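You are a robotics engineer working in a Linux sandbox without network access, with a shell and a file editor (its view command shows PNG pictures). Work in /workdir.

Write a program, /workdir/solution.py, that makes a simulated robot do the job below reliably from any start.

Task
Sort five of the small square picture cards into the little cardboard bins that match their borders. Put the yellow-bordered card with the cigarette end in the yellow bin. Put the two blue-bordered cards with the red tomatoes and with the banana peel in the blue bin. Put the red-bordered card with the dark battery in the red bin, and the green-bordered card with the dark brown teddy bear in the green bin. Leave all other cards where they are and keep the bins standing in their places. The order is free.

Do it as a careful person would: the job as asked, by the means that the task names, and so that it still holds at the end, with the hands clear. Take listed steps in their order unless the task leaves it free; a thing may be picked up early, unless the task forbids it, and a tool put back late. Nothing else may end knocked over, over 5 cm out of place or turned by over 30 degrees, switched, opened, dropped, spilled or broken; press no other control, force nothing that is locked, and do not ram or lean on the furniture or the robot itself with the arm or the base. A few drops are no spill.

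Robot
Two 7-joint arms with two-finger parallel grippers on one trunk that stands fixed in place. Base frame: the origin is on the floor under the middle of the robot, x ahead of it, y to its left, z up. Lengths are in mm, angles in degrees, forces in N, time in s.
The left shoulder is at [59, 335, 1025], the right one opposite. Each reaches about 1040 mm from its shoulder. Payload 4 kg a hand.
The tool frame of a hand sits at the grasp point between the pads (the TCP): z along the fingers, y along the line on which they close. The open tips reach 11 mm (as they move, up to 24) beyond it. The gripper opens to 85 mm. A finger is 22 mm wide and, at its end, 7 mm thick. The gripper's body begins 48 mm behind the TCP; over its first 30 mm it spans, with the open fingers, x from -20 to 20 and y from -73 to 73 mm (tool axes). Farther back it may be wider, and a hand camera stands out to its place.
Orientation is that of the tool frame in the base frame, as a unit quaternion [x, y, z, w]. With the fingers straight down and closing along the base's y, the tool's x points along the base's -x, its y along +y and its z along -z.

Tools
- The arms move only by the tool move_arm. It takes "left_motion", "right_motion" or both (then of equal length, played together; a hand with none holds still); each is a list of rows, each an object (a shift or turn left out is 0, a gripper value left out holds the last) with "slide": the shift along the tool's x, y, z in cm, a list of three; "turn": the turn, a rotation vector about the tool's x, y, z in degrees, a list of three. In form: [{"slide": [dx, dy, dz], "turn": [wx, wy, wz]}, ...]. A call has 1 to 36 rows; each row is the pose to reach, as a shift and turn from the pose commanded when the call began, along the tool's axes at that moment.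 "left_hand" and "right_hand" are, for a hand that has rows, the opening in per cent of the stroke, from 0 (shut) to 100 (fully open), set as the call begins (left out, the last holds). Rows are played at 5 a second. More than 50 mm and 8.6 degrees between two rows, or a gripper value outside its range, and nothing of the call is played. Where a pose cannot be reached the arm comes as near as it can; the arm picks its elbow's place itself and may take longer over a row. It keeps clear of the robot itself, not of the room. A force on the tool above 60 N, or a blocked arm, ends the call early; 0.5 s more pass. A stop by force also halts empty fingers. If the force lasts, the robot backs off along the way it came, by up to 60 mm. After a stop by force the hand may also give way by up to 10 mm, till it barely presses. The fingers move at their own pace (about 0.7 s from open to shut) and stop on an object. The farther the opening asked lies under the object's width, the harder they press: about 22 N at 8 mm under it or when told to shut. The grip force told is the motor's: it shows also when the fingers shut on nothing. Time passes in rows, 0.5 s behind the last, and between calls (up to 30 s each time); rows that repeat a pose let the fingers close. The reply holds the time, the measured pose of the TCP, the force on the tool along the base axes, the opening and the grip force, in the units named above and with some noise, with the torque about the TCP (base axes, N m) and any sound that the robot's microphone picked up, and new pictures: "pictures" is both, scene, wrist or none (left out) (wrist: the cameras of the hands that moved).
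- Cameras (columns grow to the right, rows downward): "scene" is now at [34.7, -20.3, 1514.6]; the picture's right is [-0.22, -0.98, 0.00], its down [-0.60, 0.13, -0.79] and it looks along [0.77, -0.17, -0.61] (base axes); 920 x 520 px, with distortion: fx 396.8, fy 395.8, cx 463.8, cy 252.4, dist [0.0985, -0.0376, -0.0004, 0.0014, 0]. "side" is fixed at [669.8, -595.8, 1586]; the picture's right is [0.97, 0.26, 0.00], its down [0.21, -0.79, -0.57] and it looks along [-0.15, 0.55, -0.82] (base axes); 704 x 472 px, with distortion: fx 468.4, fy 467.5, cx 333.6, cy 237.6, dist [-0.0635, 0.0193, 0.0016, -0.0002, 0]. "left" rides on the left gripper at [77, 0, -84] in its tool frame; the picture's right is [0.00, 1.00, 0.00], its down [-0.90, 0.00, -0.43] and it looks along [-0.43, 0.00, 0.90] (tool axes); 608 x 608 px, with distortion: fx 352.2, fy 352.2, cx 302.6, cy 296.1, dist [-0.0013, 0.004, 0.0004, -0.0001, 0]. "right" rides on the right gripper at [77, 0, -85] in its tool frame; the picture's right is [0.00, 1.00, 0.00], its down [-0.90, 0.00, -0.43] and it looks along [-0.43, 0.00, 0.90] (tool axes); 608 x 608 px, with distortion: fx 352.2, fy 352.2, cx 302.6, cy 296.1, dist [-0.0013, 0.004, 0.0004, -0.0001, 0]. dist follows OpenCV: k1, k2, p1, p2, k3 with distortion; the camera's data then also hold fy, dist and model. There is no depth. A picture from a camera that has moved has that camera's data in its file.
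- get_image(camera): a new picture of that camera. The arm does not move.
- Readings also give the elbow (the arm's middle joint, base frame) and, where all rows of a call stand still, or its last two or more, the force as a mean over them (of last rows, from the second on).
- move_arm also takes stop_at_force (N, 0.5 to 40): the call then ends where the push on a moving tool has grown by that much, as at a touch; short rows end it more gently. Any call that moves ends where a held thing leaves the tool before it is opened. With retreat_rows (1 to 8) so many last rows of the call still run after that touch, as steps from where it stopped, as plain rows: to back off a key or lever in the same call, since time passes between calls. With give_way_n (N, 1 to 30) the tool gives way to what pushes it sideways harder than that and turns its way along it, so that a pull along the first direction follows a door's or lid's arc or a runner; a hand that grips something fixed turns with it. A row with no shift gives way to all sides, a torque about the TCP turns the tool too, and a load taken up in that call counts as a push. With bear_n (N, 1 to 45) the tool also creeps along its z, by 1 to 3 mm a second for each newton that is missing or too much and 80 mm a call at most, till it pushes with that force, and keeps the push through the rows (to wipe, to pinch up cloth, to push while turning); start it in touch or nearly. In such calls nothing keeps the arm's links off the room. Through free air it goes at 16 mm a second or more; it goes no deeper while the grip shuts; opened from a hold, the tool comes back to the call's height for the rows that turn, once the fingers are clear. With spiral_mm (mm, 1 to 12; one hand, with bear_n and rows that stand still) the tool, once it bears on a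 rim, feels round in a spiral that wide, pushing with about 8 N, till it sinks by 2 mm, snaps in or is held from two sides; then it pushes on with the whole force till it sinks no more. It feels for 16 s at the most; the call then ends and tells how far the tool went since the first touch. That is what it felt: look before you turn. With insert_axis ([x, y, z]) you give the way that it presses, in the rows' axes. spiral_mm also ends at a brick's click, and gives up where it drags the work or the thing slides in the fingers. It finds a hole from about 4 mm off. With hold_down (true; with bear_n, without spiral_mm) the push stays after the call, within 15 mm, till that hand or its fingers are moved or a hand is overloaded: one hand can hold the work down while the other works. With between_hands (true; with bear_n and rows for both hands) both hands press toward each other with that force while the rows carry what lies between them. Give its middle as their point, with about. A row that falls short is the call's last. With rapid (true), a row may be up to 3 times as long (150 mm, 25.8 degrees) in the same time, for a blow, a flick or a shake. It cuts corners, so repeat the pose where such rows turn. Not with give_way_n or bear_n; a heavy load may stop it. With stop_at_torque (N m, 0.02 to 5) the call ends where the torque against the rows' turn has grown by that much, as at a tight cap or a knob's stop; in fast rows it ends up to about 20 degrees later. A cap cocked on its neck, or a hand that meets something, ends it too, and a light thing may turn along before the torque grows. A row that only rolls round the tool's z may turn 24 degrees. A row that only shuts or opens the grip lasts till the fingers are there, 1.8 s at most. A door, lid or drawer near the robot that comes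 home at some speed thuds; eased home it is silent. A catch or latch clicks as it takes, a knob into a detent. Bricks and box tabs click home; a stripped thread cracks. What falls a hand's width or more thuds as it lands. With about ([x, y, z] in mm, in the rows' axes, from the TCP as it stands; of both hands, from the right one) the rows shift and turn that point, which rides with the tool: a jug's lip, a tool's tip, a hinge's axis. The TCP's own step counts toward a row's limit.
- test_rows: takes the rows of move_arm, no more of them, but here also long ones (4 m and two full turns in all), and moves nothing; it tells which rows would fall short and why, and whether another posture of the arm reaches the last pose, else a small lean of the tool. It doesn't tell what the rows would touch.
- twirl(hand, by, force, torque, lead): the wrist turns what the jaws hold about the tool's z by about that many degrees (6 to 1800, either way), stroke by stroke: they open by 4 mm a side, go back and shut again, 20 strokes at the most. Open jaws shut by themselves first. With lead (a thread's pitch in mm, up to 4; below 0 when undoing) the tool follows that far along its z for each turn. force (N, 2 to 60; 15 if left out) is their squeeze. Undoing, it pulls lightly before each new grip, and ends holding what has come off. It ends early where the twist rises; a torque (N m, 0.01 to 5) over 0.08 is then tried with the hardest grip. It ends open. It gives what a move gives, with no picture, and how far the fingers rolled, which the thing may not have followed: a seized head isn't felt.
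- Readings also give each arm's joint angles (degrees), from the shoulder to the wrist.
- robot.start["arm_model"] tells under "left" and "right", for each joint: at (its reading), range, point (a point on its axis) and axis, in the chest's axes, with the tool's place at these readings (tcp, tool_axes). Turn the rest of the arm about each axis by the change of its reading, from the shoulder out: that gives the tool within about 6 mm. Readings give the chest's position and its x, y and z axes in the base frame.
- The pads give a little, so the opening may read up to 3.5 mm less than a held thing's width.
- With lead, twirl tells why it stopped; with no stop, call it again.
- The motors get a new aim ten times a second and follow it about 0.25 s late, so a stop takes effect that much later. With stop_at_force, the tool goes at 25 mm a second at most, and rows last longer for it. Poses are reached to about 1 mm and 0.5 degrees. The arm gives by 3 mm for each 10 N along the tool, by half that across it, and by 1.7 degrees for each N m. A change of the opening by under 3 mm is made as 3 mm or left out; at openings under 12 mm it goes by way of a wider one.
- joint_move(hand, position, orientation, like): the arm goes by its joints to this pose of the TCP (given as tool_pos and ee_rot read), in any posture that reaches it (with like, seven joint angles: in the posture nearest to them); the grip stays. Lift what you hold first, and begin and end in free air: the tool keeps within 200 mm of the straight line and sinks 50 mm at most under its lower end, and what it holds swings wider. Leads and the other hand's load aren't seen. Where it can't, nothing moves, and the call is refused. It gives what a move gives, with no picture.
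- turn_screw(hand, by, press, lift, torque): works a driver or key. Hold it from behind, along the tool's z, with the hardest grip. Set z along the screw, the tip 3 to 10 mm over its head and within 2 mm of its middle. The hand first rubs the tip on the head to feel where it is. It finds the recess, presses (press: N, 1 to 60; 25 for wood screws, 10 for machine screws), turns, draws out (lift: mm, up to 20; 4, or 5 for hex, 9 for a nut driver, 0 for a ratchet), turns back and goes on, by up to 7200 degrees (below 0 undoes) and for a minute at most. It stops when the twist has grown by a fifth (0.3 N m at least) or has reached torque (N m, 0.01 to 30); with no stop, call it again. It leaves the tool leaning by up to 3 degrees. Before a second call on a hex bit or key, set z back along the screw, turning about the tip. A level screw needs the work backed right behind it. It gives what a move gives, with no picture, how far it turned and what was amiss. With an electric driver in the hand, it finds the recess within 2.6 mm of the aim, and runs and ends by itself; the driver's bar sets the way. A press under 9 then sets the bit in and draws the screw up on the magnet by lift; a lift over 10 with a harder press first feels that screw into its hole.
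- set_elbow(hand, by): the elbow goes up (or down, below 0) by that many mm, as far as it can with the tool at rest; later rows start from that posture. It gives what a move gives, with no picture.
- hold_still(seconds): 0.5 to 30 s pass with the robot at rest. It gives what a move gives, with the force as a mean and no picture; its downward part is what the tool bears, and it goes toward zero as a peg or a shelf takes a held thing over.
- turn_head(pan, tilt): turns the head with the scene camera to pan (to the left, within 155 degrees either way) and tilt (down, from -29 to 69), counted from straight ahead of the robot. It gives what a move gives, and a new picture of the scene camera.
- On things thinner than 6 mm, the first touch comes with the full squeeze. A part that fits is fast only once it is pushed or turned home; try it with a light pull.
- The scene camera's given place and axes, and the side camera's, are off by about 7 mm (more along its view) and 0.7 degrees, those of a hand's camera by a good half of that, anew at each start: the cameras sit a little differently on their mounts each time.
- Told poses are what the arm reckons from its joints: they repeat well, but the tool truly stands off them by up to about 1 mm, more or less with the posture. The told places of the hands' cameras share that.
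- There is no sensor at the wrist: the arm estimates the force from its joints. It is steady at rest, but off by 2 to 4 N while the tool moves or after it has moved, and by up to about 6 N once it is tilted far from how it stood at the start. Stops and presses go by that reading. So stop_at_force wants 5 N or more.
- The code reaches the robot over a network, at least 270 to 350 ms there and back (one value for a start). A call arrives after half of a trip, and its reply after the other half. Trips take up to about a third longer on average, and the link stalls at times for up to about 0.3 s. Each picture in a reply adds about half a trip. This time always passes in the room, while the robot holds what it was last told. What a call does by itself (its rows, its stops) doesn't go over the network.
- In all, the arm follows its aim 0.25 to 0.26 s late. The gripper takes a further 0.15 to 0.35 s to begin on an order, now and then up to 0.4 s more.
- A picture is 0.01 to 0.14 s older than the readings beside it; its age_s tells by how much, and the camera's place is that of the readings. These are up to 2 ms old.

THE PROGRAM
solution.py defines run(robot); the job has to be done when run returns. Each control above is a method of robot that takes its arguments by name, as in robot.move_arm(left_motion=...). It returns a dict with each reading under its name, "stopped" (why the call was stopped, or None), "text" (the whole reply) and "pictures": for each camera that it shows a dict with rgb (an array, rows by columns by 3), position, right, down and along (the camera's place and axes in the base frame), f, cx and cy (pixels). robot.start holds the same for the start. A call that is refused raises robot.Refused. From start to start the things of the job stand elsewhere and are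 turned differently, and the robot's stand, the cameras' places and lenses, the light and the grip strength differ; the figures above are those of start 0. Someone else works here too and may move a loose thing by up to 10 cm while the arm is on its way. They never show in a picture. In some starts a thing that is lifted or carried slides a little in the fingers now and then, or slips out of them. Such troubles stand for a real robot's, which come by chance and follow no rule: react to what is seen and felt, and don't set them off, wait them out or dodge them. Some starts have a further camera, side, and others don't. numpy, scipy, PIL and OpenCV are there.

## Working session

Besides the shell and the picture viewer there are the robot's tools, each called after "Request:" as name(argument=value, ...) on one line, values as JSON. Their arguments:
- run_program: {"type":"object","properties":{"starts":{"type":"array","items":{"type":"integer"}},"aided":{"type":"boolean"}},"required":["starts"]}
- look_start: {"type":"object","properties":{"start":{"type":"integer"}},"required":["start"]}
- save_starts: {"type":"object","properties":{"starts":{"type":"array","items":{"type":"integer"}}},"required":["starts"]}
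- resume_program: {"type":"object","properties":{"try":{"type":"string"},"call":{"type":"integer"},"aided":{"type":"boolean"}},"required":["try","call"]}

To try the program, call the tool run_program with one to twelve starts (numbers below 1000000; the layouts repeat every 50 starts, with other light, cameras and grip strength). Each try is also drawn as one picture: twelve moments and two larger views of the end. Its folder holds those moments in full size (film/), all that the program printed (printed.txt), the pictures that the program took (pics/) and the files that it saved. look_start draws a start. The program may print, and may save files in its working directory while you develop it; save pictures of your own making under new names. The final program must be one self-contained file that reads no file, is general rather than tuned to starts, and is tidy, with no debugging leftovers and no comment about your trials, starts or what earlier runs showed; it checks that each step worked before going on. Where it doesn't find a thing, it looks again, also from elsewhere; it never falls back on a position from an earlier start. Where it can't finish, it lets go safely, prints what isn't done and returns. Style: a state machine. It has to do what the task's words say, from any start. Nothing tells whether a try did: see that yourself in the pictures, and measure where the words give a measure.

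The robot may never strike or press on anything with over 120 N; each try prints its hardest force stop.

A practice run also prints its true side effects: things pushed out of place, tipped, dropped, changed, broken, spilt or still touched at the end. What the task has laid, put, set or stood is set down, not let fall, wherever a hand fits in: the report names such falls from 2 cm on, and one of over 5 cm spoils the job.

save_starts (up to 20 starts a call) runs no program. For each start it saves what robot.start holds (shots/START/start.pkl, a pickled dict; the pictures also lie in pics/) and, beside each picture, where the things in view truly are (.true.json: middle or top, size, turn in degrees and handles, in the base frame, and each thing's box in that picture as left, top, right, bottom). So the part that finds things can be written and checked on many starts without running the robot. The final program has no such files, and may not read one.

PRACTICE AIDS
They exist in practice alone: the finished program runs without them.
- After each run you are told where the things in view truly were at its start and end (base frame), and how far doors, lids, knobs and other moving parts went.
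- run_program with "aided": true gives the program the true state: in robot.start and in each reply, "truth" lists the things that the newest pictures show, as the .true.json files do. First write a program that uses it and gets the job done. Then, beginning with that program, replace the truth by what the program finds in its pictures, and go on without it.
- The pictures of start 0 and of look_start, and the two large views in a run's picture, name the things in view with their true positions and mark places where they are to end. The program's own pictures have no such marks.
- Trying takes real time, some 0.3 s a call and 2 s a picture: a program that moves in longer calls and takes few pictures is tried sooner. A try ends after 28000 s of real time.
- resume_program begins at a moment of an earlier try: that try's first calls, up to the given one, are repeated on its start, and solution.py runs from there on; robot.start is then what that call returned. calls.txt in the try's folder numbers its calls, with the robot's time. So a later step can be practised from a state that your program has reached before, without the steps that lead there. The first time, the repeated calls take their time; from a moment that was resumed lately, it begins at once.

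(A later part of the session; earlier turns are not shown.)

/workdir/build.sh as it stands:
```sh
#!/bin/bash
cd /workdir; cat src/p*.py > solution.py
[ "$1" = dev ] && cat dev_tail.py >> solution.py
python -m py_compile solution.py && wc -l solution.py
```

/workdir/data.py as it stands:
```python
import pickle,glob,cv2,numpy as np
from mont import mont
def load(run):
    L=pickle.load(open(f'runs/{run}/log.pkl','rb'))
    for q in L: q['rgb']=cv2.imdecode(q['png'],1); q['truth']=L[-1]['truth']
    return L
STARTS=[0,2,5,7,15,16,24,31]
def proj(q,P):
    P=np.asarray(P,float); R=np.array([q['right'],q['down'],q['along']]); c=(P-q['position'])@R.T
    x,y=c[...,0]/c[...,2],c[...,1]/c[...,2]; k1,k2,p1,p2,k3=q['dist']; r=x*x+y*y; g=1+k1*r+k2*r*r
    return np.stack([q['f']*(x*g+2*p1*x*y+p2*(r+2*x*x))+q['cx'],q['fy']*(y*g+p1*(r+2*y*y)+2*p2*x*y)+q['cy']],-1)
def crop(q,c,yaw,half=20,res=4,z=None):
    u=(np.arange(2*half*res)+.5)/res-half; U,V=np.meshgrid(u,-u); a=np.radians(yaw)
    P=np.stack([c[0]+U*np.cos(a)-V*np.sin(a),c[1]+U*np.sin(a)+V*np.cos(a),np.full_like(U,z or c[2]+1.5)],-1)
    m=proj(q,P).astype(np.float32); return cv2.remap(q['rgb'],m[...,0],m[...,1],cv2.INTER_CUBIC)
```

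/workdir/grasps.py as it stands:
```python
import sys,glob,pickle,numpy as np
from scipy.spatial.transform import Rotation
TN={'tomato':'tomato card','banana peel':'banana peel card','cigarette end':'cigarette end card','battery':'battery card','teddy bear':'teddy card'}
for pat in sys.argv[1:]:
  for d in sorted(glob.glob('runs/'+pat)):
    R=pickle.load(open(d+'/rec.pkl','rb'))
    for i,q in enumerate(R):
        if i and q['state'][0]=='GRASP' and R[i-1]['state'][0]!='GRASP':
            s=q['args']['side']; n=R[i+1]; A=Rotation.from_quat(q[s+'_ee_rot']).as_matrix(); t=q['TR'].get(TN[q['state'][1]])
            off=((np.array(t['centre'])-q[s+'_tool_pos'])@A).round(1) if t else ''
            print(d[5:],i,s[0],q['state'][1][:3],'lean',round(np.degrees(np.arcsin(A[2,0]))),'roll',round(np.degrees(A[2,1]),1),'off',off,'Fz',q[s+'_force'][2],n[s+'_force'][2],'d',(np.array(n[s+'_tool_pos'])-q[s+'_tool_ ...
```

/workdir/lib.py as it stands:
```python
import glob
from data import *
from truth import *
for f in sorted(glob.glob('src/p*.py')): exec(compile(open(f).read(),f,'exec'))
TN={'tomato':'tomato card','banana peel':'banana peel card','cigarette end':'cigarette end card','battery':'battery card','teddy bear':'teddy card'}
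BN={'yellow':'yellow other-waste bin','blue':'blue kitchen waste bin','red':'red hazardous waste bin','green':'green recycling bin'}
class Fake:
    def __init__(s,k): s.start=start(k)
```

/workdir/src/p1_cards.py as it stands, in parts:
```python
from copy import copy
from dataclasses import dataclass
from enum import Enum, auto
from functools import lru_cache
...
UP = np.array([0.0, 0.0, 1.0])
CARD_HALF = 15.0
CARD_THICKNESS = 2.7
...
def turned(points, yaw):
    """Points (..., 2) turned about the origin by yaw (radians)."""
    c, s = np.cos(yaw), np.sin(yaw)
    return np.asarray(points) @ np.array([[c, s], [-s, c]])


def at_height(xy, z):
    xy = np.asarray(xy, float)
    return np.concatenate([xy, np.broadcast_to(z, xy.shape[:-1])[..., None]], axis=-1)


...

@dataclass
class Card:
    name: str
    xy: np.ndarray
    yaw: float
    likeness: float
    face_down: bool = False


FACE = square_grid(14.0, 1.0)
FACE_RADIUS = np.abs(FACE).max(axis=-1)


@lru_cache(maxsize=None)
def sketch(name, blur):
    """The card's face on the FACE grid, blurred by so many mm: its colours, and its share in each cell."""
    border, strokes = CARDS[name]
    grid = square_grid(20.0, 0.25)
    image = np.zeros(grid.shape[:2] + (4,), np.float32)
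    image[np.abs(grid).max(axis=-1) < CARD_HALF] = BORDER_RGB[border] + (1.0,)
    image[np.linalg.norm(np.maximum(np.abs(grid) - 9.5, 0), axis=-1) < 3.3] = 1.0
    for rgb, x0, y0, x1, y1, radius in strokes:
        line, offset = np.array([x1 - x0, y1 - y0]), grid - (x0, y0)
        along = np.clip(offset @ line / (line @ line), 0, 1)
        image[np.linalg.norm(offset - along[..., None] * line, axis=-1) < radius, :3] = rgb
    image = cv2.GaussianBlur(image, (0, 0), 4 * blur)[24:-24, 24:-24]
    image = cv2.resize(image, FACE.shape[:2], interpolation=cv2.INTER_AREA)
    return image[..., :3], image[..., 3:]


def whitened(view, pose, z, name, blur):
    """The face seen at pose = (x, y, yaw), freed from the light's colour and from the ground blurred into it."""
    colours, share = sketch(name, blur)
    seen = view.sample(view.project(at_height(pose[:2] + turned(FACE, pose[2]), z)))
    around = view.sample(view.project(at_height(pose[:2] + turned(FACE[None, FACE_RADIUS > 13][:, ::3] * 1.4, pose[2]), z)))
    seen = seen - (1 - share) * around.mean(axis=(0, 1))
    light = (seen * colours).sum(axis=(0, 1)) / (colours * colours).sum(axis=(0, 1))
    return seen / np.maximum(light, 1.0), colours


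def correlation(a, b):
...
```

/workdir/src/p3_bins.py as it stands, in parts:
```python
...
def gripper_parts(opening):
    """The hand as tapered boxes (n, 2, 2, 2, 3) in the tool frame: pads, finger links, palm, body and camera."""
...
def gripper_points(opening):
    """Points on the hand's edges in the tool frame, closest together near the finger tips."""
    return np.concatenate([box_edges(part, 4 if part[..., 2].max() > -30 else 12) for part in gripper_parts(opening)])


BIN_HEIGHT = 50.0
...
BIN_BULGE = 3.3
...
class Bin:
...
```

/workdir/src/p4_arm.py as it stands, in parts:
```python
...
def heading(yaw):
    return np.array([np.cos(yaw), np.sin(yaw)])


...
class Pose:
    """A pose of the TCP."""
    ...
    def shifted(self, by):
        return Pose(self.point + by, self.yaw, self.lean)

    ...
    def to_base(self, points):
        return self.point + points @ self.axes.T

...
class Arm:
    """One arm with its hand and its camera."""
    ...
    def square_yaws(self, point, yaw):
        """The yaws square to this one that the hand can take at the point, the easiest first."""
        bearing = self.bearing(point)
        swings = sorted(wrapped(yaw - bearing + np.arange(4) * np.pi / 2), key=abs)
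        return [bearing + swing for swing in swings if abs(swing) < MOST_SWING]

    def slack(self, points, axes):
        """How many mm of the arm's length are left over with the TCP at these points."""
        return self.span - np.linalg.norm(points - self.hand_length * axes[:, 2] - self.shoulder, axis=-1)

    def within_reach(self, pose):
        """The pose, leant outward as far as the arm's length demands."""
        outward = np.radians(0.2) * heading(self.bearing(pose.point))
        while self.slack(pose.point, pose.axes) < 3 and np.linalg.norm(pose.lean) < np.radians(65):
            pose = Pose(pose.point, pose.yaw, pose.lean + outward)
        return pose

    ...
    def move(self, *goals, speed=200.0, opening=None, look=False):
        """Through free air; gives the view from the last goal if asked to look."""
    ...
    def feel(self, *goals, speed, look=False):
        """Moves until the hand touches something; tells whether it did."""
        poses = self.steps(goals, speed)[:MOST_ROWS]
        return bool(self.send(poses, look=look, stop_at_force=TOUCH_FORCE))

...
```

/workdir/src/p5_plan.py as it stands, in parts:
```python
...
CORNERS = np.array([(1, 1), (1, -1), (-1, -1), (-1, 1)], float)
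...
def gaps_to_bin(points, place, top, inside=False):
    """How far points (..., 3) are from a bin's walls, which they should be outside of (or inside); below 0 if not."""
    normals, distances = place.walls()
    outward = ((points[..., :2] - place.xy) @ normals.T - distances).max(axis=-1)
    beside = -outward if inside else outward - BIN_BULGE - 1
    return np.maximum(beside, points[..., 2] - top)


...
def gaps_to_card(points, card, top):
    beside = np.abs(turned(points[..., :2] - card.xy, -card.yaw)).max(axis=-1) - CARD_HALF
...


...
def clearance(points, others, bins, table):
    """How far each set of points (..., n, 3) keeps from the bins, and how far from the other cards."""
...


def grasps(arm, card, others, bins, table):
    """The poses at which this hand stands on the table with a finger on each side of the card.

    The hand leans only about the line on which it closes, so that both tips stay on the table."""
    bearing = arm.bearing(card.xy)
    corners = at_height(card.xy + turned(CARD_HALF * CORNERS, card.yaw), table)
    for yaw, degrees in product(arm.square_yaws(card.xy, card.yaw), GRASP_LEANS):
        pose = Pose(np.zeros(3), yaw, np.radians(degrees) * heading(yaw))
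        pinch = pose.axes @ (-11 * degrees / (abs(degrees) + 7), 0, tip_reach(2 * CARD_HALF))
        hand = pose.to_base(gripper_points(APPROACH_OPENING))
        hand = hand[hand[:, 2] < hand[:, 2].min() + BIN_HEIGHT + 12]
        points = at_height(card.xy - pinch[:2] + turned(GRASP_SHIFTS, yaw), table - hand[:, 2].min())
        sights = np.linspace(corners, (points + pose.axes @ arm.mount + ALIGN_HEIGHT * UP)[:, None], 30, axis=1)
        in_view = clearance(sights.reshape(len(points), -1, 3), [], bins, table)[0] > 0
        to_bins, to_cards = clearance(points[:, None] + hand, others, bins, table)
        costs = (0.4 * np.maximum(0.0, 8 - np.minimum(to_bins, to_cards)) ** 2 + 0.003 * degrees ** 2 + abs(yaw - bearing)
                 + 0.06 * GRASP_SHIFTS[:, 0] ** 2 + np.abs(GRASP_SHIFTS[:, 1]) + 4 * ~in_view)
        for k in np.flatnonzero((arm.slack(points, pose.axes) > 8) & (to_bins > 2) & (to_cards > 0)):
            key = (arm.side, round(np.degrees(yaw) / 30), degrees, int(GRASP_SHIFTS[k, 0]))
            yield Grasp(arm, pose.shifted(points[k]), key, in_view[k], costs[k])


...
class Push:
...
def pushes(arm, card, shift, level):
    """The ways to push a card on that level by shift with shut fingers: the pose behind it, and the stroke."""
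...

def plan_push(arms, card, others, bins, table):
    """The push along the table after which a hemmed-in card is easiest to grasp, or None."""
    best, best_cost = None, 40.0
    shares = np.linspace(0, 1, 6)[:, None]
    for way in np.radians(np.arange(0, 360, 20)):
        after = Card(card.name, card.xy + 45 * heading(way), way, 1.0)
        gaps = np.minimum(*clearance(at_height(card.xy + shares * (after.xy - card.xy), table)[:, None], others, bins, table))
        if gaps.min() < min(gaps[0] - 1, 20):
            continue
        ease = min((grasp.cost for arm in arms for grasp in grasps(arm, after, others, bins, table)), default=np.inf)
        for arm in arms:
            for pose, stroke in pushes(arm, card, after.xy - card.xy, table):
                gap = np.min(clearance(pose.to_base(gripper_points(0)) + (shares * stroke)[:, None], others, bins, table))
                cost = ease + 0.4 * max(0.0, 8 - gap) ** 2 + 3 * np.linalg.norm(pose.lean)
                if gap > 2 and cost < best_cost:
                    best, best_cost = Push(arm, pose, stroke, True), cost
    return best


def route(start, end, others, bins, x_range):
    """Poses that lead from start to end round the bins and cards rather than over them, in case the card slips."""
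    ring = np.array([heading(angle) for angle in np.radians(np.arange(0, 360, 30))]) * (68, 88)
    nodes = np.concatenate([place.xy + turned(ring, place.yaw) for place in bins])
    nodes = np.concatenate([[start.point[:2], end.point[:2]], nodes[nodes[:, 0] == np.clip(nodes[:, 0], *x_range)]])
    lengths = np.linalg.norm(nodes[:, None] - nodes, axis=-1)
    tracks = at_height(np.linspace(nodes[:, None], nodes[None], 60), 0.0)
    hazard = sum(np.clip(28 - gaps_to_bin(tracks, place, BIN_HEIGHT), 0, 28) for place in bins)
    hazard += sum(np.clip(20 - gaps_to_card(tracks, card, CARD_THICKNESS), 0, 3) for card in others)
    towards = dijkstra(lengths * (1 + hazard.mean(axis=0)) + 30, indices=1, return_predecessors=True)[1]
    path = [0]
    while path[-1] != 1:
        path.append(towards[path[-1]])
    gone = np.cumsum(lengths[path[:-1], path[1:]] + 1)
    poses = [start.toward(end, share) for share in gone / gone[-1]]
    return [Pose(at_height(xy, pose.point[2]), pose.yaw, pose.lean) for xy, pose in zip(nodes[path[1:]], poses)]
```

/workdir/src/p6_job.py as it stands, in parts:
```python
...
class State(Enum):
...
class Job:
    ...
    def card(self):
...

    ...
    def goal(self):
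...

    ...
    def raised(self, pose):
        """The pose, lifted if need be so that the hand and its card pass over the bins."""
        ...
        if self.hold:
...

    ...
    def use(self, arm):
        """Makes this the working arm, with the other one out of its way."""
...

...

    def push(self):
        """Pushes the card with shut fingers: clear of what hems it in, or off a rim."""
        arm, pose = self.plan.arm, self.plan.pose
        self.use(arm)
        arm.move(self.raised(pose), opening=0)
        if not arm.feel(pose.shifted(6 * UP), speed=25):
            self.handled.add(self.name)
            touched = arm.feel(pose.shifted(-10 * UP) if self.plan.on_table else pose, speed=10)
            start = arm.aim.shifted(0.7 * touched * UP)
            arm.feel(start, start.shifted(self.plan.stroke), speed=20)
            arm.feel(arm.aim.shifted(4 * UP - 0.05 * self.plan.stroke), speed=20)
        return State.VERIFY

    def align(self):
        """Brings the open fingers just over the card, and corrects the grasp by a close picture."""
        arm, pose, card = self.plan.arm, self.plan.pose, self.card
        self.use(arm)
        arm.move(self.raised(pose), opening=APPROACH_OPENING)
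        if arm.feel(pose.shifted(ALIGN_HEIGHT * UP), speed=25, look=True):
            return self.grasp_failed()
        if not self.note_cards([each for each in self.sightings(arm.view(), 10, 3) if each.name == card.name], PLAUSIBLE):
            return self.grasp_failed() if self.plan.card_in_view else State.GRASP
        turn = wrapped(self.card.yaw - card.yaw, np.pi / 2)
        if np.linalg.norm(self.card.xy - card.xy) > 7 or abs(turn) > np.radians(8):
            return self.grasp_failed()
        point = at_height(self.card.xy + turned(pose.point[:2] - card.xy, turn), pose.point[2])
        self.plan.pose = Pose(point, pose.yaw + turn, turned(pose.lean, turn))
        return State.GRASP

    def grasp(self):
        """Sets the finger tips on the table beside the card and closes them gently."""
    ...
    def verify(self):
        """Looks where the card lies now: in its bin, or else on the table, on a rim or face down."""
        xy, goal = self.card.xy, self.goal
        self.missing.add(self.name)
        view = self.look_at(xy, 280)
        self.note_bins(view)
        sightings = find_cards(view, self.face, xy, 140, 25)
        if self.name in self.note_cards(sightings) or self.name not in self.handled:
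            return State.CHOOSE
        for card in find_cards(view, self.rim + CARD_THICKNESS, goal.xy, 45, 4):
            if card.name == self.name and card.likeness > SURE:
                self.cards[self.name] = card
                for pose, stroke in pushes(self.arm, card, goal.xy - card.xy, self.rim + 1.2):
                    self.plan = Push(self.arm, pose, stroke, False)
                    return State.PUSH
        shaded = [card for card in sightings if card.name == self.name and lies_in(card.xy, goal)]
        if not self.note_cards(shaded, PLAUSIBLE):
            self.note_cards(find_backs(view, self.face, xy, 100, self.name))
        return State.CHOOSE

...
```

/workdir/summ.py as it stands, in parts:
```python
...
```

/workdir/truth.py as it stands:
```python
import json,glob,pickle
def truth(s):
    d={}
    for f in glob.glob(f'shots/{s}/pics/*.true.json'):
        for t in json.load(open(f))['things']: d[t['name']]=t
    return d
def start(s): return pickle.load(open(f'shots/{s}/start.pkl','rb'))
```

View /workdir/v/a.png

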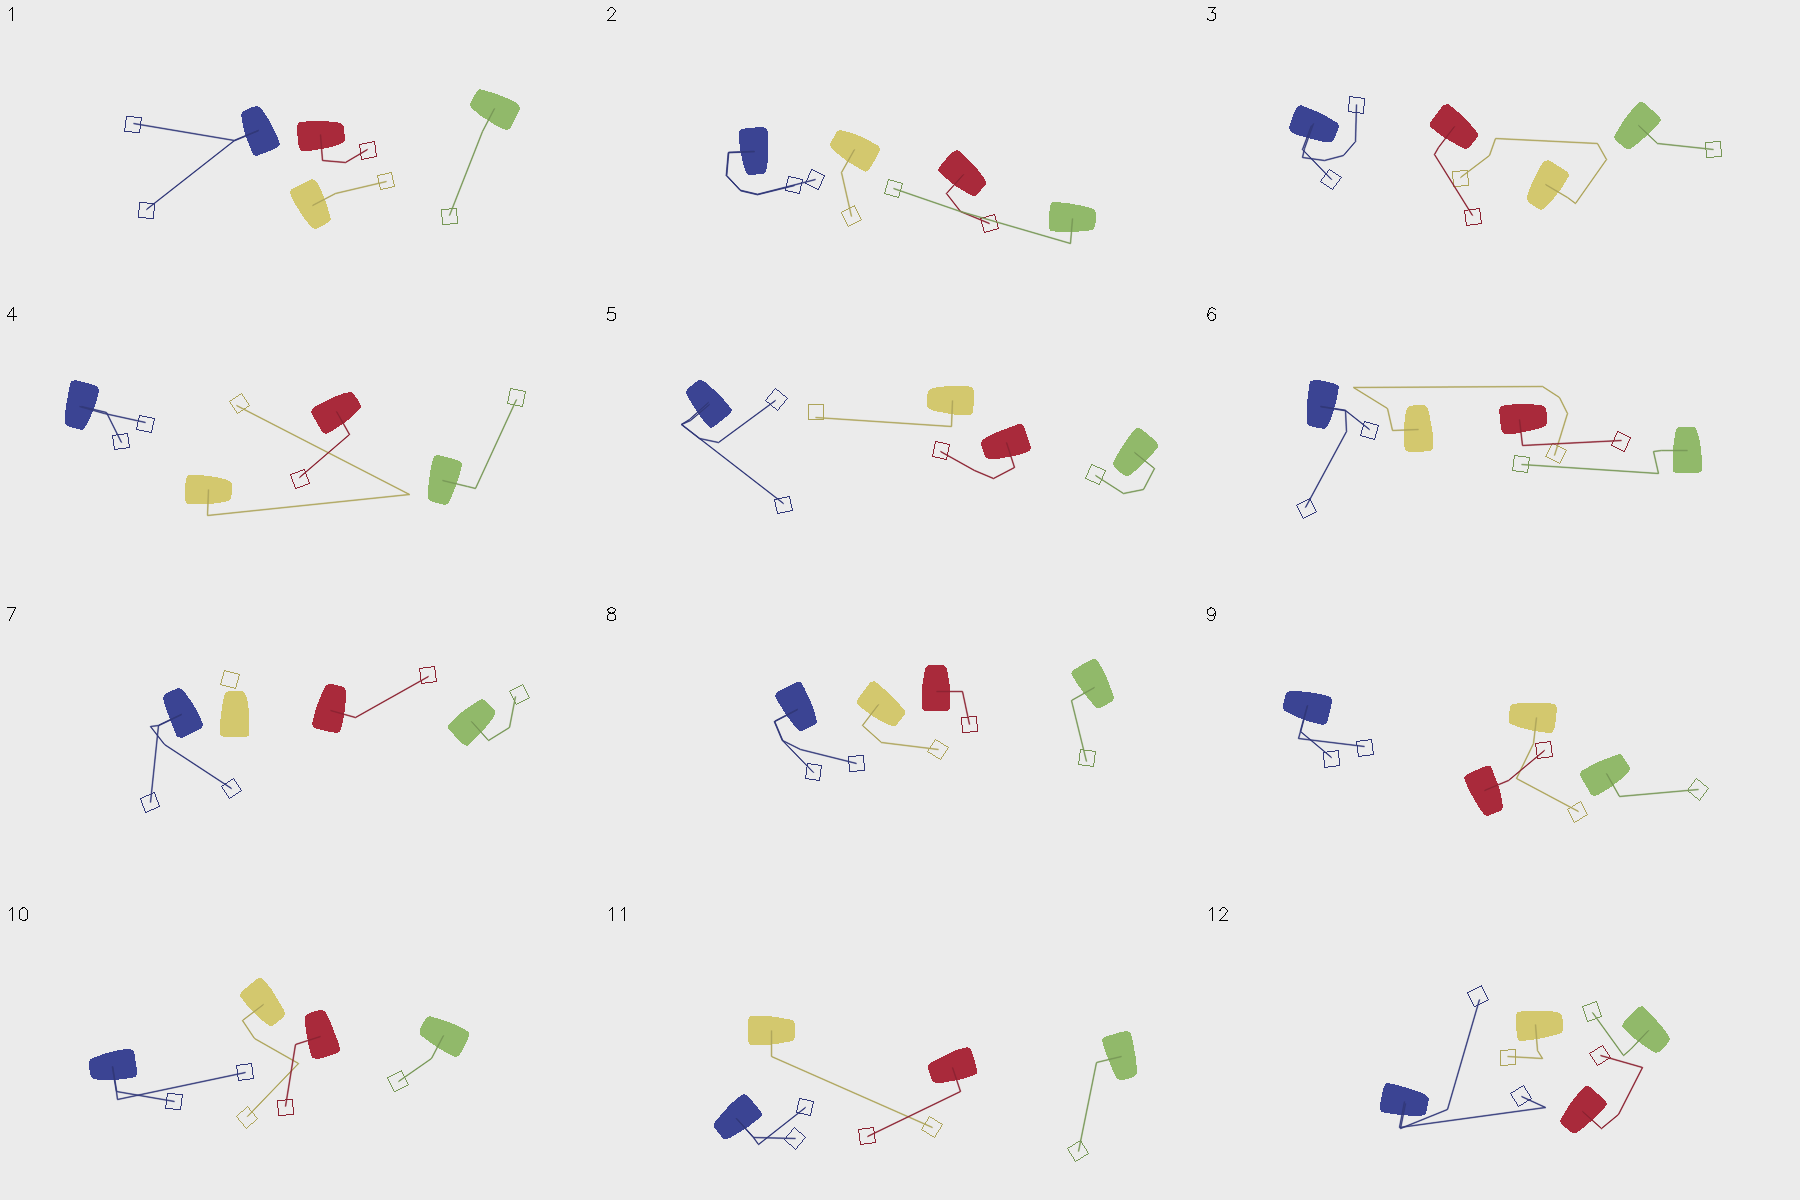

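```bash
cd /workdir; python - <<'EOF'
p='/workdir/src/p5_plan.py'; s=open(p).read()
a=s.index('@dataclass\nclass Push'); b=s.index('def route(')
s=s[:a]+'''@dataclass
class Drag:
    arm: Arm
    pose: Pose
    stroke: np.ndarray


def drags(arm, card, shift, z):
    """The ways in which shut fingers can rest on a card's face, on the level z, and draw it along by shift."""
    bearing, stroke = arm.bearing(card.xy), at_height(shift, 0.0)
    spots = at_height(card.xy + turned(7 * np.vstack([(0, 0), CORNERS]), card.yaw), z)
    for spot, yaw in product(spots, arm.square_yaws(card.xy, bearing)):
        for lean in np.radians(np.arange(0, 56, 2)):
            pose = Pose(np.zeros(3), yaw, lean * heading(bearing))
            hand = pose.to_base(gripper_points(0))
            pose = pose.shifted(spot - hand[hand[:, 2] < hand[:, 2].min() + 0.1].mean(axis=0))
            if arm.slack(np.array([pose.point, pose.point + stroke]), pose.axes).min() > 6:
                yield Drag(arm, pose, stroke)
                break


def plan_drag(arms, card, others, bins, table):
    """The drag along the table after which a hemmed-in card is easiest to grasp, or None."""
    best, best_cost = None, np.inf
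    shares = np.linspace(0, 1, 6)[:, None, None]
    for way, length in product(np.radians(np.arange(0, 360, 20)), (25, 45)):
        shift = length * heading(way)
        corners = card.xy + shares * shift + turned(CARD_HALF * CORNERS, card.yaw)
        gaps = np.minimum(*clearance(at_height(corners, table), others, bins, table))
        if gaps.min() < min(gaps[0] - 0.5, 3):
            continue
        after = replace(card, xy=card.xy + shift)
        ease = min((grasp.cost for arm in arms for grasp in grasps(arm, after, others, bins, table)), default=np.inf)
        for drag in (drag for arm in arms if ease < best_cost for drag in drags(arm, card, shift, table + CARD_THICKNESS)):
            gap = clearance(drag.pose.to_base(gripper_points(0)) + shares * drag.stroke, [], bins, table)[0].min()
            cost = ease + 0.4 * max(0.0, 8 - gap) ** 2 + 3 * np.linalg.norm(drag.pose.lean)
            if gap > 1 and cost < best_cost:
                best, best_cost = drag, cost
    return best


'''+s[b:]
s=s.replace('''    nodes = np.concatenate([[start.point[:2], end.point[:2]], nodes[nodes[:, 0] == np.clip(nodes[:, 0], *x_range)]])
''','''    nodes[:, 0] = np.clip(nodes[:, 0], *x_range)
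    nodes = np.vstack([start.point[:2], end.point[:2], nodes])
''')
s=s.replace("np.clip(28 - gaps_to_bin(tracks, place, BIN_HEIGHT), 0, 28) for","12 * np.clip(1 - gaps_to_bin(tracks, place, BIN_HEIGHT) / 26, 0, 1) ** 2 for").replace("np.clip(20 - gaps_to_card(tracks, card, CARD_THICKNESS), 0, 3)","(gaps_to_card(tracks, card, CARD_THICKNESS) < CARD_HALF)")
s=s.replace('''    outward = ((points[..., :2] - place.xy) @ normals.T - distances).max(axis=-1)
    beside = -outward if inside else outward - BIN_BULGE - 1
''','''    outward = (points[..., :2] - place.xy) @ normals.T - distances
    beside = -outward.max(axis=-1) if inside else (outward - (BIN_BULGE, BIN_BULGE, 0, 0)).max(axis=-1) - 1
''')
open(p,'w').write(s)
p='/workdir/src/p1_cards.py'; s=open(p).read(); s=s.replace("import dataclass\n","import dataclass, replace\n"); open(p,'w').write(s)
p='/workdir/src/p6_job.py'; s=open(p).read()
a=s.index('    def push('); b=s.index('    def align(')
s=s[:a]+'''    def drag(self):
        """Draws the card along under a light finger tip: clear of what hems it in, or from a rim into the bin."""
        arm, pose = self.plan.arm, self.plan.pose
        self.use(arm)
        arm.move(self.raised(pose), opening=0)
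        if not arm.feel(pose.shifted(8 * UP), speed=25) and arm.feel(pose.shifted(-12 * UP), speed=10):
            pressed = arm.aim.shifted(-2 * UP)
            arm.move(pressed, pressed.shifted(self.plan.stroke), speed=20)
        return State.VERIFY

'''+s[b:]
s=s.replace('PUSH','DRAG').replace('plan_push','plan_drag').replace('''                for pose, stroke in pushes(self.arm, card, goal.xy - card.xy, self.rim + 1.2):
                    self.plan = Push(self.arm, pose, stroke, False)
                    return State.DRAG
''','''                self.plan = next(drags(self.arm, card, goal.xy - card.xy, self.rim + CARD_THICKNESS), None)
                return State.DRAG if self.plan else State.CHOOSE
''')
open(p,'w').write(s)
EOF
sed -i 's/plan_push/plan_drag/' t8.py; time python t8.py '[3,4,6,7,10,12]' | head -3; ./build.sh dev
```

```text
7 cigarette end NONE None 4.616678476333618
7 battery       ('right', 0, 25, 0) gcost 1.9 gap 24.0 view 1 | rc 10.6 fall 13.6 lean 21 skew -8 gap 1.8 4.7 tilt 6 t 1.1
10 cigarette end ('left', -2, 13, 0) gcost 1.0 gap 32.5 view 1 | rc 10.4 fall 14.8 lean 18 skew 8 gap 1.6 3.4 tilt 8 t 6.8
1287 solution.py
real	1m37.801s
user	1m28.551s
sys	0m9.380s
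```

View /workdir/v/a.png

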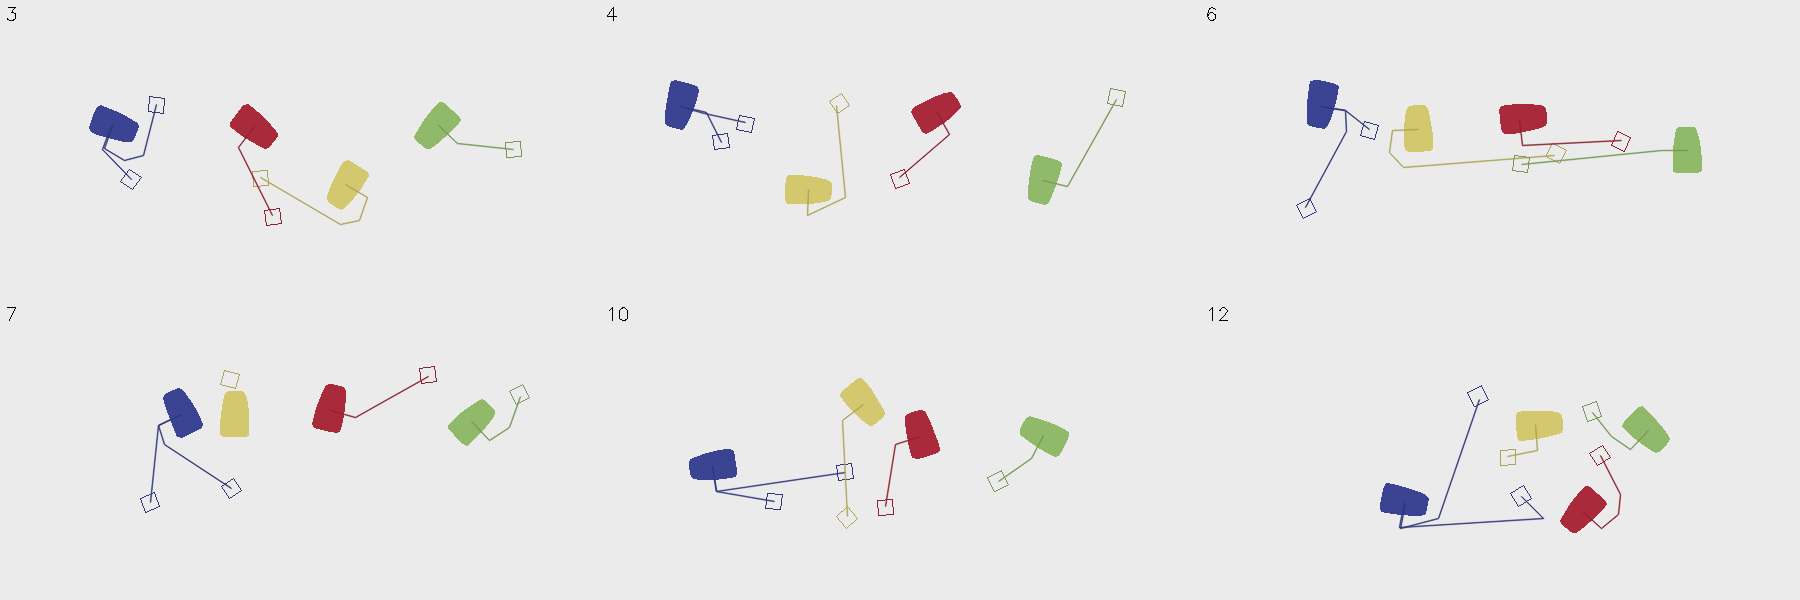

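```bash
cd /workdir; cat > t10.py <<'EOF'
from lib import *
arms=[Arm(Fake(7),h) for h in('left','right')]
d=truth(7)
C={n:Card(n,np.array(d[t]['centre'][:2]),np.radians(d[t]['yaw']),1) for n,t in TN.items()}
B={n:Bin(np.array(d[t]['centre'][:2]),np.radians(d[t]['yaw'])) for n,t in BN.items()}
c=C['cigarette end']; print(c,B['yellow'],np.degrees(c.yaw),np.degrees(B['yellow'].yaw),arms[0].shoulder,arms[0].span); bins=list(B.values())
for shift in ((0,25),(-10,45),(25,0)):
  print(shift,min([g.cost for a in arms for g in grasps(a,replace(c,xy=c.xy+shift),[],bins,760)],default=None))
  for dr in drags(arms[0],c,np.array(shift,float),762.7):
    P=dr.pose.to_base(gripper_points(0)); g=gaps_to_bin(P,B['yellow'],810)
    if g.min()>-6: print('  ',dr.pose.point.round(),np.degrees(dr.pose.yaw).round(),np.degrees(np.linalg.norm(dr.pose.lean)).round(),g.min().round(1),gripper_points(0)[g.argmin()],P[g.argmin()].round())
EOF
python t10.py
```

```text
Card(name='cigarette end', xy=array([891., 140.]), yaw=np.float64(2.8797932657906435), likeness=1, face_down=False) Bin(xy=array([822., 130.]), yaw=np.float64(-1.5882496193148399)) 165.0 -91.0 [  59.966  329.888 1024.9  ] 735.2419740550847
(0, 25) None
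   [891. 140. 789.] -13.0 24.0 -4.1 [-13.2   32.8  -24.25] [863. 113. 806.]
   [899. 145. 789.] -13.0 26.0 -0.2 [-13.4   34.6  -27.52] [868. 117. 808.]
   [895. 132. 789.] -13.0 26.0 -1.2 [-13.46  23.15 -28.52] [866. 114. 809.]
(-10, 45) None
   [891. 140. 789.] -13.0 24.0 -4.1 [-13.2   32.8  -24.25] [863. 113. 806.]
   [899. 145. 789.] -13.0 26.0 -0.2 [-13.4   34.6  -27.52] [868. 117. 808.]
   [895. 132. 789.] -13.0 26.0 -1.2 [-13.46  23.15 -28.52] [866. 114. 809.]
(25, 0) 6.243583755665532
   [897. 146. 789.] -13.0 30.0 -3.3 [-13.4   34.6  -27.52] [865. 117. 806.]
   [894. 132. 789.] -13.0 30.0 -3.0 [-13.46  23.15 -28.52] [863. 115. 807.]
```

```bash
cd /workdir; python - <<'EOF'
p='/workdir/src/p5_plan.py'; s=open(p).read()
a=s.index('def drags('); b=s.index('def route(')
s=s[:a]+'''def rests(arm, card, z):
    """The poses at which shut fingers rest on a card's face on the level z, the plainest first."""
    bearing = arm.bearing(card.xy)
    spots = at_height(card.xy + turned(8 * np.vstack([(0, 0), CORNERS]), card.yaw), z)
    for spot, swing, way in product(spots, np.radians([0, -20, 20, -45, 45, -80, 80]), np.radians([0, -25, 25, -50, 50])):
        for lean in np.radians(np.arange(0, 56)):
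            pose = Pose(np.zeros(3), bearing + swing, lean * heading(bearing + way))
            tips = pose.to_base(gripper_parts(0).reshape(-1, 3))
            pose = pose.shifted(spot - tips[tips[:, 2] < tips[:, 2].min() + 0.1].mean(axis=0))
            if arm.slack(pose.point, pose.axes) > 6:
                yield pose
                break


def plan_drag(arms, card, others, bins, table):
    """The drag along the table after which a hemmed-in card is easiest to grasp, or None."""
    def rest_cost(arm, pose, strokes):
        hands = np.array([arm.within_reach(pose.shifted(stroke)).to_base(gripper_points(0)) for stroke in strokes])
        gap = clearance(hands, [], bins, table)[0].min()
        return tightness(gap) + 3 * np.linalg.norm(pose.lean) if gap > 1 else np.inf

    starts = [(arm, pose) for arm in arms for pose in rests(arm, card, table + CARD_THICKNESS)]
    starts = sorted(starts, key=lambda start: rest_cost(*start, np.zeros((1, 3))))[:5]
    best, best_cost = None, np.inf
    for way, length in product(np.radians(np.arange(0, 360, 20)), (25, 45, 70)):
        strokes = at_height(np.linspace((0, 0), length * heading(way), 6), 0.0)
        gaps = np.minimum(*clearance(card_corners(card, table) + strokes[:, None], others, bins, table))
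        if gaps.min() < min(gaps[0] - 0.5, 3):
            continue
        after = replace(card, xy=card.xy + strokes[-1, :2])
        ease = min((grasp.cost for arm in arms for grasp in grasps(arm, after, others, bins, table)), default=np.inf)
        for arm, pose in starts:
            cost = ease + 0.1 * length + rest_cost(arm, pose, strokes)
            if cost < best_cost:
                best, best_cost = Drag(arm, pose, strokes[-1]), cost
    return best


'''+s[b:]
s=s.replace('''def grasps(arm,''','''def tightness(gap):
    """The cost of passing something by no more than this gap."""
    return 0.4 * np.maximum(0.0, 8 - gap) ** 2


def card_corners(card, z):
    return at_height(card.xy + turned(CARD_HALF * CORNERS, card.yaw), z)


def grasps(arm,''',1).replace("corners = at_height(card.xy + turned(CARD_HALF * CORNERS, card.yaw), table)\n    for yaw","corners = card_corners(card, table)\n    for yaw").replace("0.4 * np.maximum(0.0, 8 - np.minimum(to_bins, to_cards)) ** 2","tightness(np.minimum(to_bins, to_cards))")
s=s.replace("np.clip(nodes[:, 0], *x_range)","np.clip(nodes[:, 0], min(x_range[0], end.point[0]), x_range[1])")
open(p,'w').write(s)
p='/workdir/src/p6_job.py'; s=open(p).read()
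s=s.replace('''                self.plan = next(drags(self.arm, card, goal.xy - card.xy, self.rim + CARD_THICKNESS), None)
                return State.DRAG if self.plan else State.CHOOSE
''','''                pose = next(rests(self.arm, card, self.rim + CARD_THICKNESS), None)
                self.plan = Drag(self.arm, pose, at_height(goal.xy - card.xy, 0.0))
                return State.DRAG if pose else State.CHOOSE
''')
open(p,'w').write(s)
EOF
time python t8.py '[7]' | head -1; ./build.sh dev
```

```text
7 cigarette end NONE ('left', array([903.48269557, 153.41527362, 788.90410037]), np.float64(0.5603370282648497), array([ 0.41319123, -0.32160331]), array([23.49231552, -8.55050358,  0.        ])) 6.4774415493011475
1301 solution.py
real	0m20.040s
user	0m18.776s
sys	0m1.455s
```

Request:
run_program(starts=[7,3,6,8], aided=true)

```text
start 7: the program ran to its end; ended at 289 s after 77 calls; force stops 0; side effects: none; picture: runs/009_start7/film.png
truly, at the start (base frame, mm): cigarette end card middle [891.0, 140.0, 761.0], turned 165.0 degrees; yellow other-waste bin middle [822.0, 130.0, 785.0], turned -91.0 degrees; tomato card middle [673.0, 137.0, 761.0], turned 34.0 degrees; blue kitchen waste bin middle [826.0, 237.0, 785.0], turned -65.0 degrees; battery card middle [900.0, -256.0, 761.0], turned 9.0 degrees; red hazardous waste bin middle [834.0, -62.0, 785.0], turned -104.0 degrees; teddy card middle [861.0, -439.0, 761.0], turned 28.0 degrees; green recycling bin middle [808.0, -346.0, 785.0], turned -137.0 degrees; banana peel card middle [645.0, 300.0, 761.0], turned -159.0 degrees
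truly, at the end (base frame, mm): cigarette end card middle [816.0, 133.0, 763.0], turned 89.0 degrees; yellow other-waste bin middle [820.0, 130.0, 785.0], turned -91.0 degrees; tomato card middle [821.0, 235.0, 763.0], turned 33.0 degrees; blue kitchen waste bin middle [826.0, 237.0, 785.0], turned -65.0 degrees; battery card middle [834.0, -62.0, 763.0], turned 67.0 degrees; red hazardous waste bin middle [834.0, -62.0, 785.0], turned -104.0 degrees; teddy card middle [804.0, -346.0, 763.0], turned 42.0 degrees; green recycling bin middle [808.0, -346.0, 785.0], turned -137.0 degrees; banana peel card middle [821.0, 235.0, 766.0], turned 123.0 degrees
calls 77 t 288.9

start 3: the program ran to its end; ended at 246 s after 70 calls; force stops 0; side effects: none; picture: runs/009_start3/film.png
truly, at the start (base frame, mm): cigarette end card middle [693.0, 79.0, 761.0], turned -177.0 degrees; yellow other-waste bin middle [678.0, -92.0, 785.0], turned 59.0 degrees; tomato card middle [840.0, 287.0, 761.0], turned 175.0 degrees; blue kitchen waste bin middle [799.0, 371.0, 785.0], turned 159.0 degrees; battery card middle [616.0, 54.0, 761.0], turned 96.0 degrees; red hazardous waste bin middle [794.0, 90.0, 785.0], turned 142.0 degrees; teddy card middle [751.0, -427.0, 761.0], turned 4.0 degrees; green recycling bin middle [796.0, -272.0, 785.0], turned 48.0 degrees; banana peel card middle [691.0, 338.0, 761.0], turned 54.0 degrees
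truly, at the end (base frame, mm): cigarette end card middle [685.0, -100.0, 763.0], turned -114.0 degrees; yellow other-waste bin middle [678.0, -92.0, 785.0], turned 59.0 degrees; tomato card middle [798.0, 376.0, 763.0], turned 160.0 degrees; blue kitchen waste bin middle [799.0, 371.0, 785.0], turned 159.0 degrees; battery card middle [793.0, 88.0, 763.0], turned 53.0 degrees; red hazardous waste bin middle [794.0, 90.0, 785.0], turned 142.0 degrees; teddy card middle [799.0, -273.0, 763.0], turned 49.0 degrees; green recycling bin middle [796.0, -272.0, 785.0], turned 48.0 degrees; banana peel card middle [799.0, 371.0, 766.0], turned 77.0 degrees
calls 70 t 245.6

start 6: the program ran to its end; ended at 329 s after 90 calls; force stops 0; side effects: none; picture: runs/009_start6/film.png
truly, at the start (base frame, mm): cigarette end card middle [743.0, -112.0, 761.0], turned -28.0 degrees; yellow other-waste bin middle [793.0, 164.0, 785.0], turned -87.0 degrees; tomato card middle [633.0, 387.0, 761.0], turned -152.0 degrees; blue kitchen waste bin middle [841.0, 358.0, 785.0], turned 80.0 degrees; battery card middle [767.0, -242.0, 761.0], turned -23.0 degrees; red hazardous waste bin middle [814.0, -47.0, 785.0], turned -174.0 degrees; teddy card middle [722.0, -42.0, 761.0], turned 171.0 degrees; green recycling bin middle [750.0, -374.0, 785.0], turned -88.0 degrees; banana peel card middle [789.0, 261.0, 761.0], turned -106.0 degrees
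truly, at the end (base frame, mm): cigarette end card middle [793.0, 166.0, 763.0], turned -168.0 degrees; yellow other-waste bin middle [793.0, 164.0, 785.0], turned -87.0 degrees; tomato card middle [844.0, 355.0, 763.0], turned -101.0 degrees; blue kitchen waste bin middle [841.0, 358.0, 785.0], turned 80.0 degrees; battery card middle [813.0, -43.0, 763.0], turned 6.0 degrees; red hazardous waste bin middle [814.0, -47.0, 785.0], turned -174.0 degrees; teddy card middle [751.0, -375.0, 763.0], turned 92.0 degrees; green recycling bin middle [750.0, -374.0, 785.0], turned -88.0 degrees; banana peel card middle [845.0, 356.0, 766.0], turned -11.0 degrees
CARRY was cut short: stopped in row 10 (left hand): the held thing left the tool; the commanded pose is now the measured one
The cigarette end card slipped out of the fingers.
LIFT was cut short: stopped in row 5 (left hand): the held thing left the tool; the commanded pose is now the measured one
The tomato card slipped out of the fingers.
LOWER was cut short: the fingers are empty
The battery card slipped out of the fingers.
calls 90 t 329.3

start 8: the program ran to its end; ended at 304 s after 81 calls; force stops 0; side effects: none; picture: runs/009_start8/film.png
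truly, at the start (base frame, mm): cigarette end card middle [751.0, -76.0, 761.0], turned 57.0 degrees; yellow other-waste bin middle [839.0, 36.0, 785.0], turned 142.0 degrees; tomato card middle [706.0, 173.0, 761.0], turned 172.0 degrees; blue kitchen waste bin middle [835.0, 204.0, 785.0], turned 118.0 degrees; battery card middle [801.0, -139.0, 761.0], turned -87.0 degrees; red hazardous waste bin middle [874.0, -72.0, 785.0], turned -90.0 degrees; teddy card middle [734.0, -374.0, 761.0], turned 170.0 degrees; green recycling bin middle [881.0, -389.0, 785.0], turned 121.0 degrees; banana peel card middle [723.0, 87.0, 761.0], turned 93.0 degrees
truly, at the end (base frame, mm): cigarette end card middle [842.0, 44.0, 763.0], turned 60.0 degrees; yellow other-waste bin middle [839.0, 36.0, 785.0], turned 142.0 degrees; tomato card middle [836.0, 204.0, 763.0], turned 127.0 degrees; blue kitchen waste bin middle [835.0, 204.0, 785.0], turned 118.0 degrees; battery card middle [875.0, -69.0, 763.0], turned -9.0 degrees; red hazardous waste bin middle [874.0, -72.0, 785.0], turned -90.0 degrees; teddy card middle [878.0, -385.0, 763.0], turned 129.0 degrees; green recycling bin middle [881.0, -389.0, 785.0], turned 121.0 degrees; banana peel card middle [834.0, 207.0, 766.0], turned 37.0 degrees
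calls 81 t 304.3
```

```bash
cd /workdir; python summ.py '009_*'; grep table runs/009*/log.txt; python grasps.py '009*' | grep FAIL
```

```text
009_start3 |cig: ok |tom: ok |ban: ok |bat: ok |ted: ok |: FINISH
009_start6 |cig: pick CARRY RECOVER VERIFY APPROACH ALIGN VERIFY ok |tom: pick RECOVER VERIFY ok |ban: ok |bat: pick CARRY LOWER RECOVER VERIFY |ted: ok |: FINISH
009_start7 |cig: APPROACH DRAG VERIFY ok |tom: ok |ban: ok |bat: ok |ted: ok |: FINISH
009_start8 |cig: ok |tom: ok |ban: APPROACH ALIGN VERIFY ok |bat: ok |ted: pick CARRY LOWER CARRY LOWER CARRY LOWER put |: FINISH
runs/009_start3/log.txt:   table 760.65 missing set()
runs/009_start6/log.txt:   table 761.65 missing set()
runs/009_start7/log.txt:   table 761.65 missing set()
runs/009_start8/log.txt:   table 759.65 missing set()
```

```bash
cd /workdir; sed -n "/^LIFT \['teddy/,\$p" runs/009_start8/log.txt | cut -c1-165 | head -70; grep -B3 -A2 'TRUTH.* bin' runs/009_start7/log.txt | cut -c1-165; grep -B3 'held thing' runs/009_start6/log.txt | cut -c1-150
```

```text
LIFT ['teddy bear']
      TRUTH teddy card [733.0, -374.0, 762.0] -> [733.0, -374.0, 828.0] 170.0 0
   #68 t264.4 r n6 [726.2, -373.0, 851.8] yaw -10 lean [29.6, -5.4] err [-0.4, 0.0, 0.1] 0.1 op 30.0 24.6 F 2.1 PIC 
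     hold [-5.1, -0.0, 25.4] 30.1 -> ([-5.5, -0.0, 25.2], 30.1) 0.86
CARRY ['teddy bear']
      TRUTH teddy card [733.0, -374.0, 828.0] -> [854.0, -342.0, 831.0] 134.0 18
   #69 t268.4 r n9 [850.0, -344.8, 857.5] yaw -51 lean [17.3, -5.0] err [0.6, -0.1, -1.0] 0.2 op 30.0 24.4 F 0.5 PIC 
     hold [-5.5, -0.0, 25.2] 30.1 -> ([-5.5, 0.0, 25.2], 30.1) 0.89
     bin green [880.7, -389.5] 121 [-0.3, -0.5]
   cpu 1.7
LOWER ['teddy bear']
      TRUTH teddy card [854.0, -342.0, 831.0] -> [879.0, -387.0, 833.0] 134.0 18
   #70 t272.2 r n4 [874.5, -388.7, 857.5] yaw -51 lean [17.9, -5.0] err [0.1, -0.9, 0.8] 0.1 op 30.0 24.1 F 1.9 PIC 
     hold [-5.5, 0.0, 25.2] 30.1 -> ([-5.9, -0.0, 24.8], 48.1) 0.88
CARRY ['teddy bear']
      TRUTH teddy card [879.0, -387.0, 833.0] -> [852.0, -341.0, 837.0] 134.0 19
   #71 t275.2 r n3 [847.7, -344.1, 861.5] yaw -51 lean [17.3, -5.0] err [0.1, 0.5, 0.2] 0.2 op 30.0 24.2 F 1.3 PIC 
     hold [-5.9, -0.0, 24.8] 48.1 -> ([-5.4, -0.0, 25.1], 30.1) 0.85
     bin green [880.7, -389.5] 121 [-0.3, -0.5]
LOWER ['teddy bear']
      TRUTH teddy card [852.0, -341.0, 837.0] -> [878.0, -386.0, 832.0] 134.0 18
   #72 t278.1 r n4 [874.4, -388.8, 857.4] yaw -51 lean [17.9, -5.1] err [-0.2, -0.1, 0.1] 0.3 op 30.0 24.6 F 1.3 PIC 
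     hold [-5.4, -0.0, 25.1] 30.1 -> ([-5.8, -0.0, 24.7], 48.1) 0.82
CARRY ['teddy bear']
      TRUTH teddy card [878.0, -386.0, 832.0] -> [851.0, -341.0, 836.0] 134.0 18
   #73 t281.0 r n3 [847.7, -344.2, 861.3] yaw -51 lean [17.3, -5.0] err [-0.2, 0.0, -0.3] 0.1 op 30.0 24.1 F 2.1 PIC 
     hold [-5.8, -0.0, 24.7] 48.1 -> ([-5.8, -0.0, 24.7], 54.1) 0.86
     bin green [880.8, -389.7] 121 [-0.2, -0.7]
LOWER ['teddy bear']
      TRUTH teddy card [851.0, -341.0, 836.0] -> [883.0, -387.0, 837.0] 133.0 14
   #74 t283.7 r n4 [878.0, -387.1, 861.4] yaw -51 lean [18.4, -9.3] err [0.1, -0.6, 0.3] 0.2 op 30.0 24.3 F 2.4 PIC 
     hold [-5.8, -0.0, 24.7] 54.1 -> ([-5.3, -0.0, 24.9], 30.1) 0.89
CARRY ['teddy bear']
      TRUTH teddy card [883.0, -387.0, 837.0] -> [851.0, -341.0, 833.0] 134.0 19
   #75 t286.2 r n3 [847.9, -344.4, 857.2] yaw -51 lean [17.3, -5.0] err [-0.3, 0.2, 0.3] 0.1 op 30.0 24.2 F 2.8 PIC 
     hold [-5.3, -0.0, 24.9] 30.1 -> ([-5.3, -0.0, 24.9], 30.1) 0.85
     bin green [880.7, -389.7] 121 [-0.3, -0.7]
LOWER ['teddy bear']
      TRUTH teddy card [851.0, -341.0, 833.0] -> [879.0, -386.0, 832.0] 134.0 18
   #76 t289.1 r n4 [874.5, -389.0, 857.2] yaw -51 lean [17.9, -5.1] err [0.3, 0.3, -0.3] 0.2 op 30.0 24.5 F 3.0 PIC 
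     hold [-5.3, -0.0, 24.9] 30.1 -> ([-5.3, -0.0, 24.9], 30.1) 0.88
     rim [0.73 0.77]
      TRUTH teddy card [879.0, -386.0, 832.0] -> [878.0, -386.0, 777.0] 134.0 18
   #77 t292.9 r n12 [874.5, -389.0, 802.3] yaw -51 lean [17.3, -5.0] err [-0.0, -0.1, -0.4] 0.1 op 30.0 24.4 F 1.3  
RELEASE ['teddy bear']
      TRUTH teddy card [878.0, -386.0, 777.0] -> [878.0, -385.0, 763.0] 129.0 0
   #78 t295.0 r n5 [874.5, -389.0, 802.1] yaw -51 lean [17.3, -5.0] err [-0.0, 0.0, 0.2] 0.0 op 34.6 0.1 F 1.6  
VERIFY ['teddy bear']
   #79 t297.0 r n5 [874.5, -389.0, 854.7] yaw -51 lean [17.6, -5.1] err [-0.2, 0.2, 0.2] 0.2 op 34.6 0.1 F 2.4  
   #80 t299.7 r n9 [821.2, -381.7, 940.1] yaw -4 lean [14.0, -1.0] err [-0.2, 0.5, 0.2] 0.2 op 34.6 0.1 F 2.6 PIC 
     bin green [881.0, -389.5] 121 [0.0, -0.5]
     cards [('ted', 0.95, [1.6, -0.2]), ('tom', 0.66, [166.0, -554.1]), ('bat', 0.57, [161.3, -215.3])]
CHOOSE ['teddy bear']
FINISH []
   #81 t304.3 r n11 [479.8, -499.9, 1074.9] yaw 0 lean [0.0, 0.0] err [1.2, -0.4, -1.1] 0.3 op 34.6 0.1 F 2.2  
   #24 t107.6 l n13 [813.9, 123.5, 801.4] yaw -83 lean [10.2, -2.7] err [0.2, 0.8, -0.8] 0.2 op 30.0 16.5 F 2.5  
RELEASE ['cigarette end']
      TRUTH cigarette end card [817.0, 136.0, 779.0] -> [816.0, 133.0, 763.0] 89.0 0
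      TRUTH yellow other-waste bin [822.0, 130.0, 785.0] -> [820.0, 130.0, 785.0] -91.0 0
   #25 t109.8 l n5 [814.0, 123.9, 801.0] yaw -83 lean [10.2, -2.7] err [-0.1, -0.7, -0.2] 0.1 op 35.2 0.1 F 2.3  
VERIFY ['cigarette end']
CARRY ['cigarette end']
     route [[710.8, 194.5], [741.7, 220.9], [782.4, 213.0]]
      TRUTH cigarette end card [743.0, -112.0, 826.0] -> [719.0, 114.0, 761.0] -63.0 0
   #15 t69.0 l n17 [782.4, 213.0, 854.3] yaw -79 lean [2.2, -7.2] err [-70.2, -48.7, -0.8] 15.0 op 25.3 0.0 F 1.7 PIC stopped in row 10 (left hand): t
--
   #37 t153.5 l n16 [631.3, 386.9, 772.0] yaw 29 lean [8.8, 4.8] err [0.4, 0.4, 12.4] 0.3 op 39.2 0.0 F 1.9  stopped in row 12 (left hand): the force 
   #38 t155.7 l n5 [631.7, 387.3, 784.4] yaw 29 lean [8.6, 4.9] err [0.3, -0.6, 0.8] 0.2 op 29.9 14.9 F 3.4  
LIFT ['tomato']
   #39 t157.2 l n6 [631.8, 387.0, 851.3] yaw 29 lean [8.6, 4.8] err [-1.1, 0.2, -16.6] 0.6 op 25.3 0.0 F 1.8 PIC stopped in row 5 (left hand): the hel
--
     hold [-7.0, 0.0, 23.2] 10.0 -> ([-6.5, 0.0, 23.3], 10.0) 0.96
     rim [0.71 0.97]
      TRUTH battery card [813.0, -42.0, 829.0] -> [813.0, -43.0, 763.0] 6.0 0
   #75 t284.5 r n12 [811.6, -40.4, 799.8] yaw 6 lean [16.5, -1.0] err [-0.1, -0.2, -0.5] 0.4 op 25.5 0.1 F 1.4  stopped in row 12 (right hand): the he
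```

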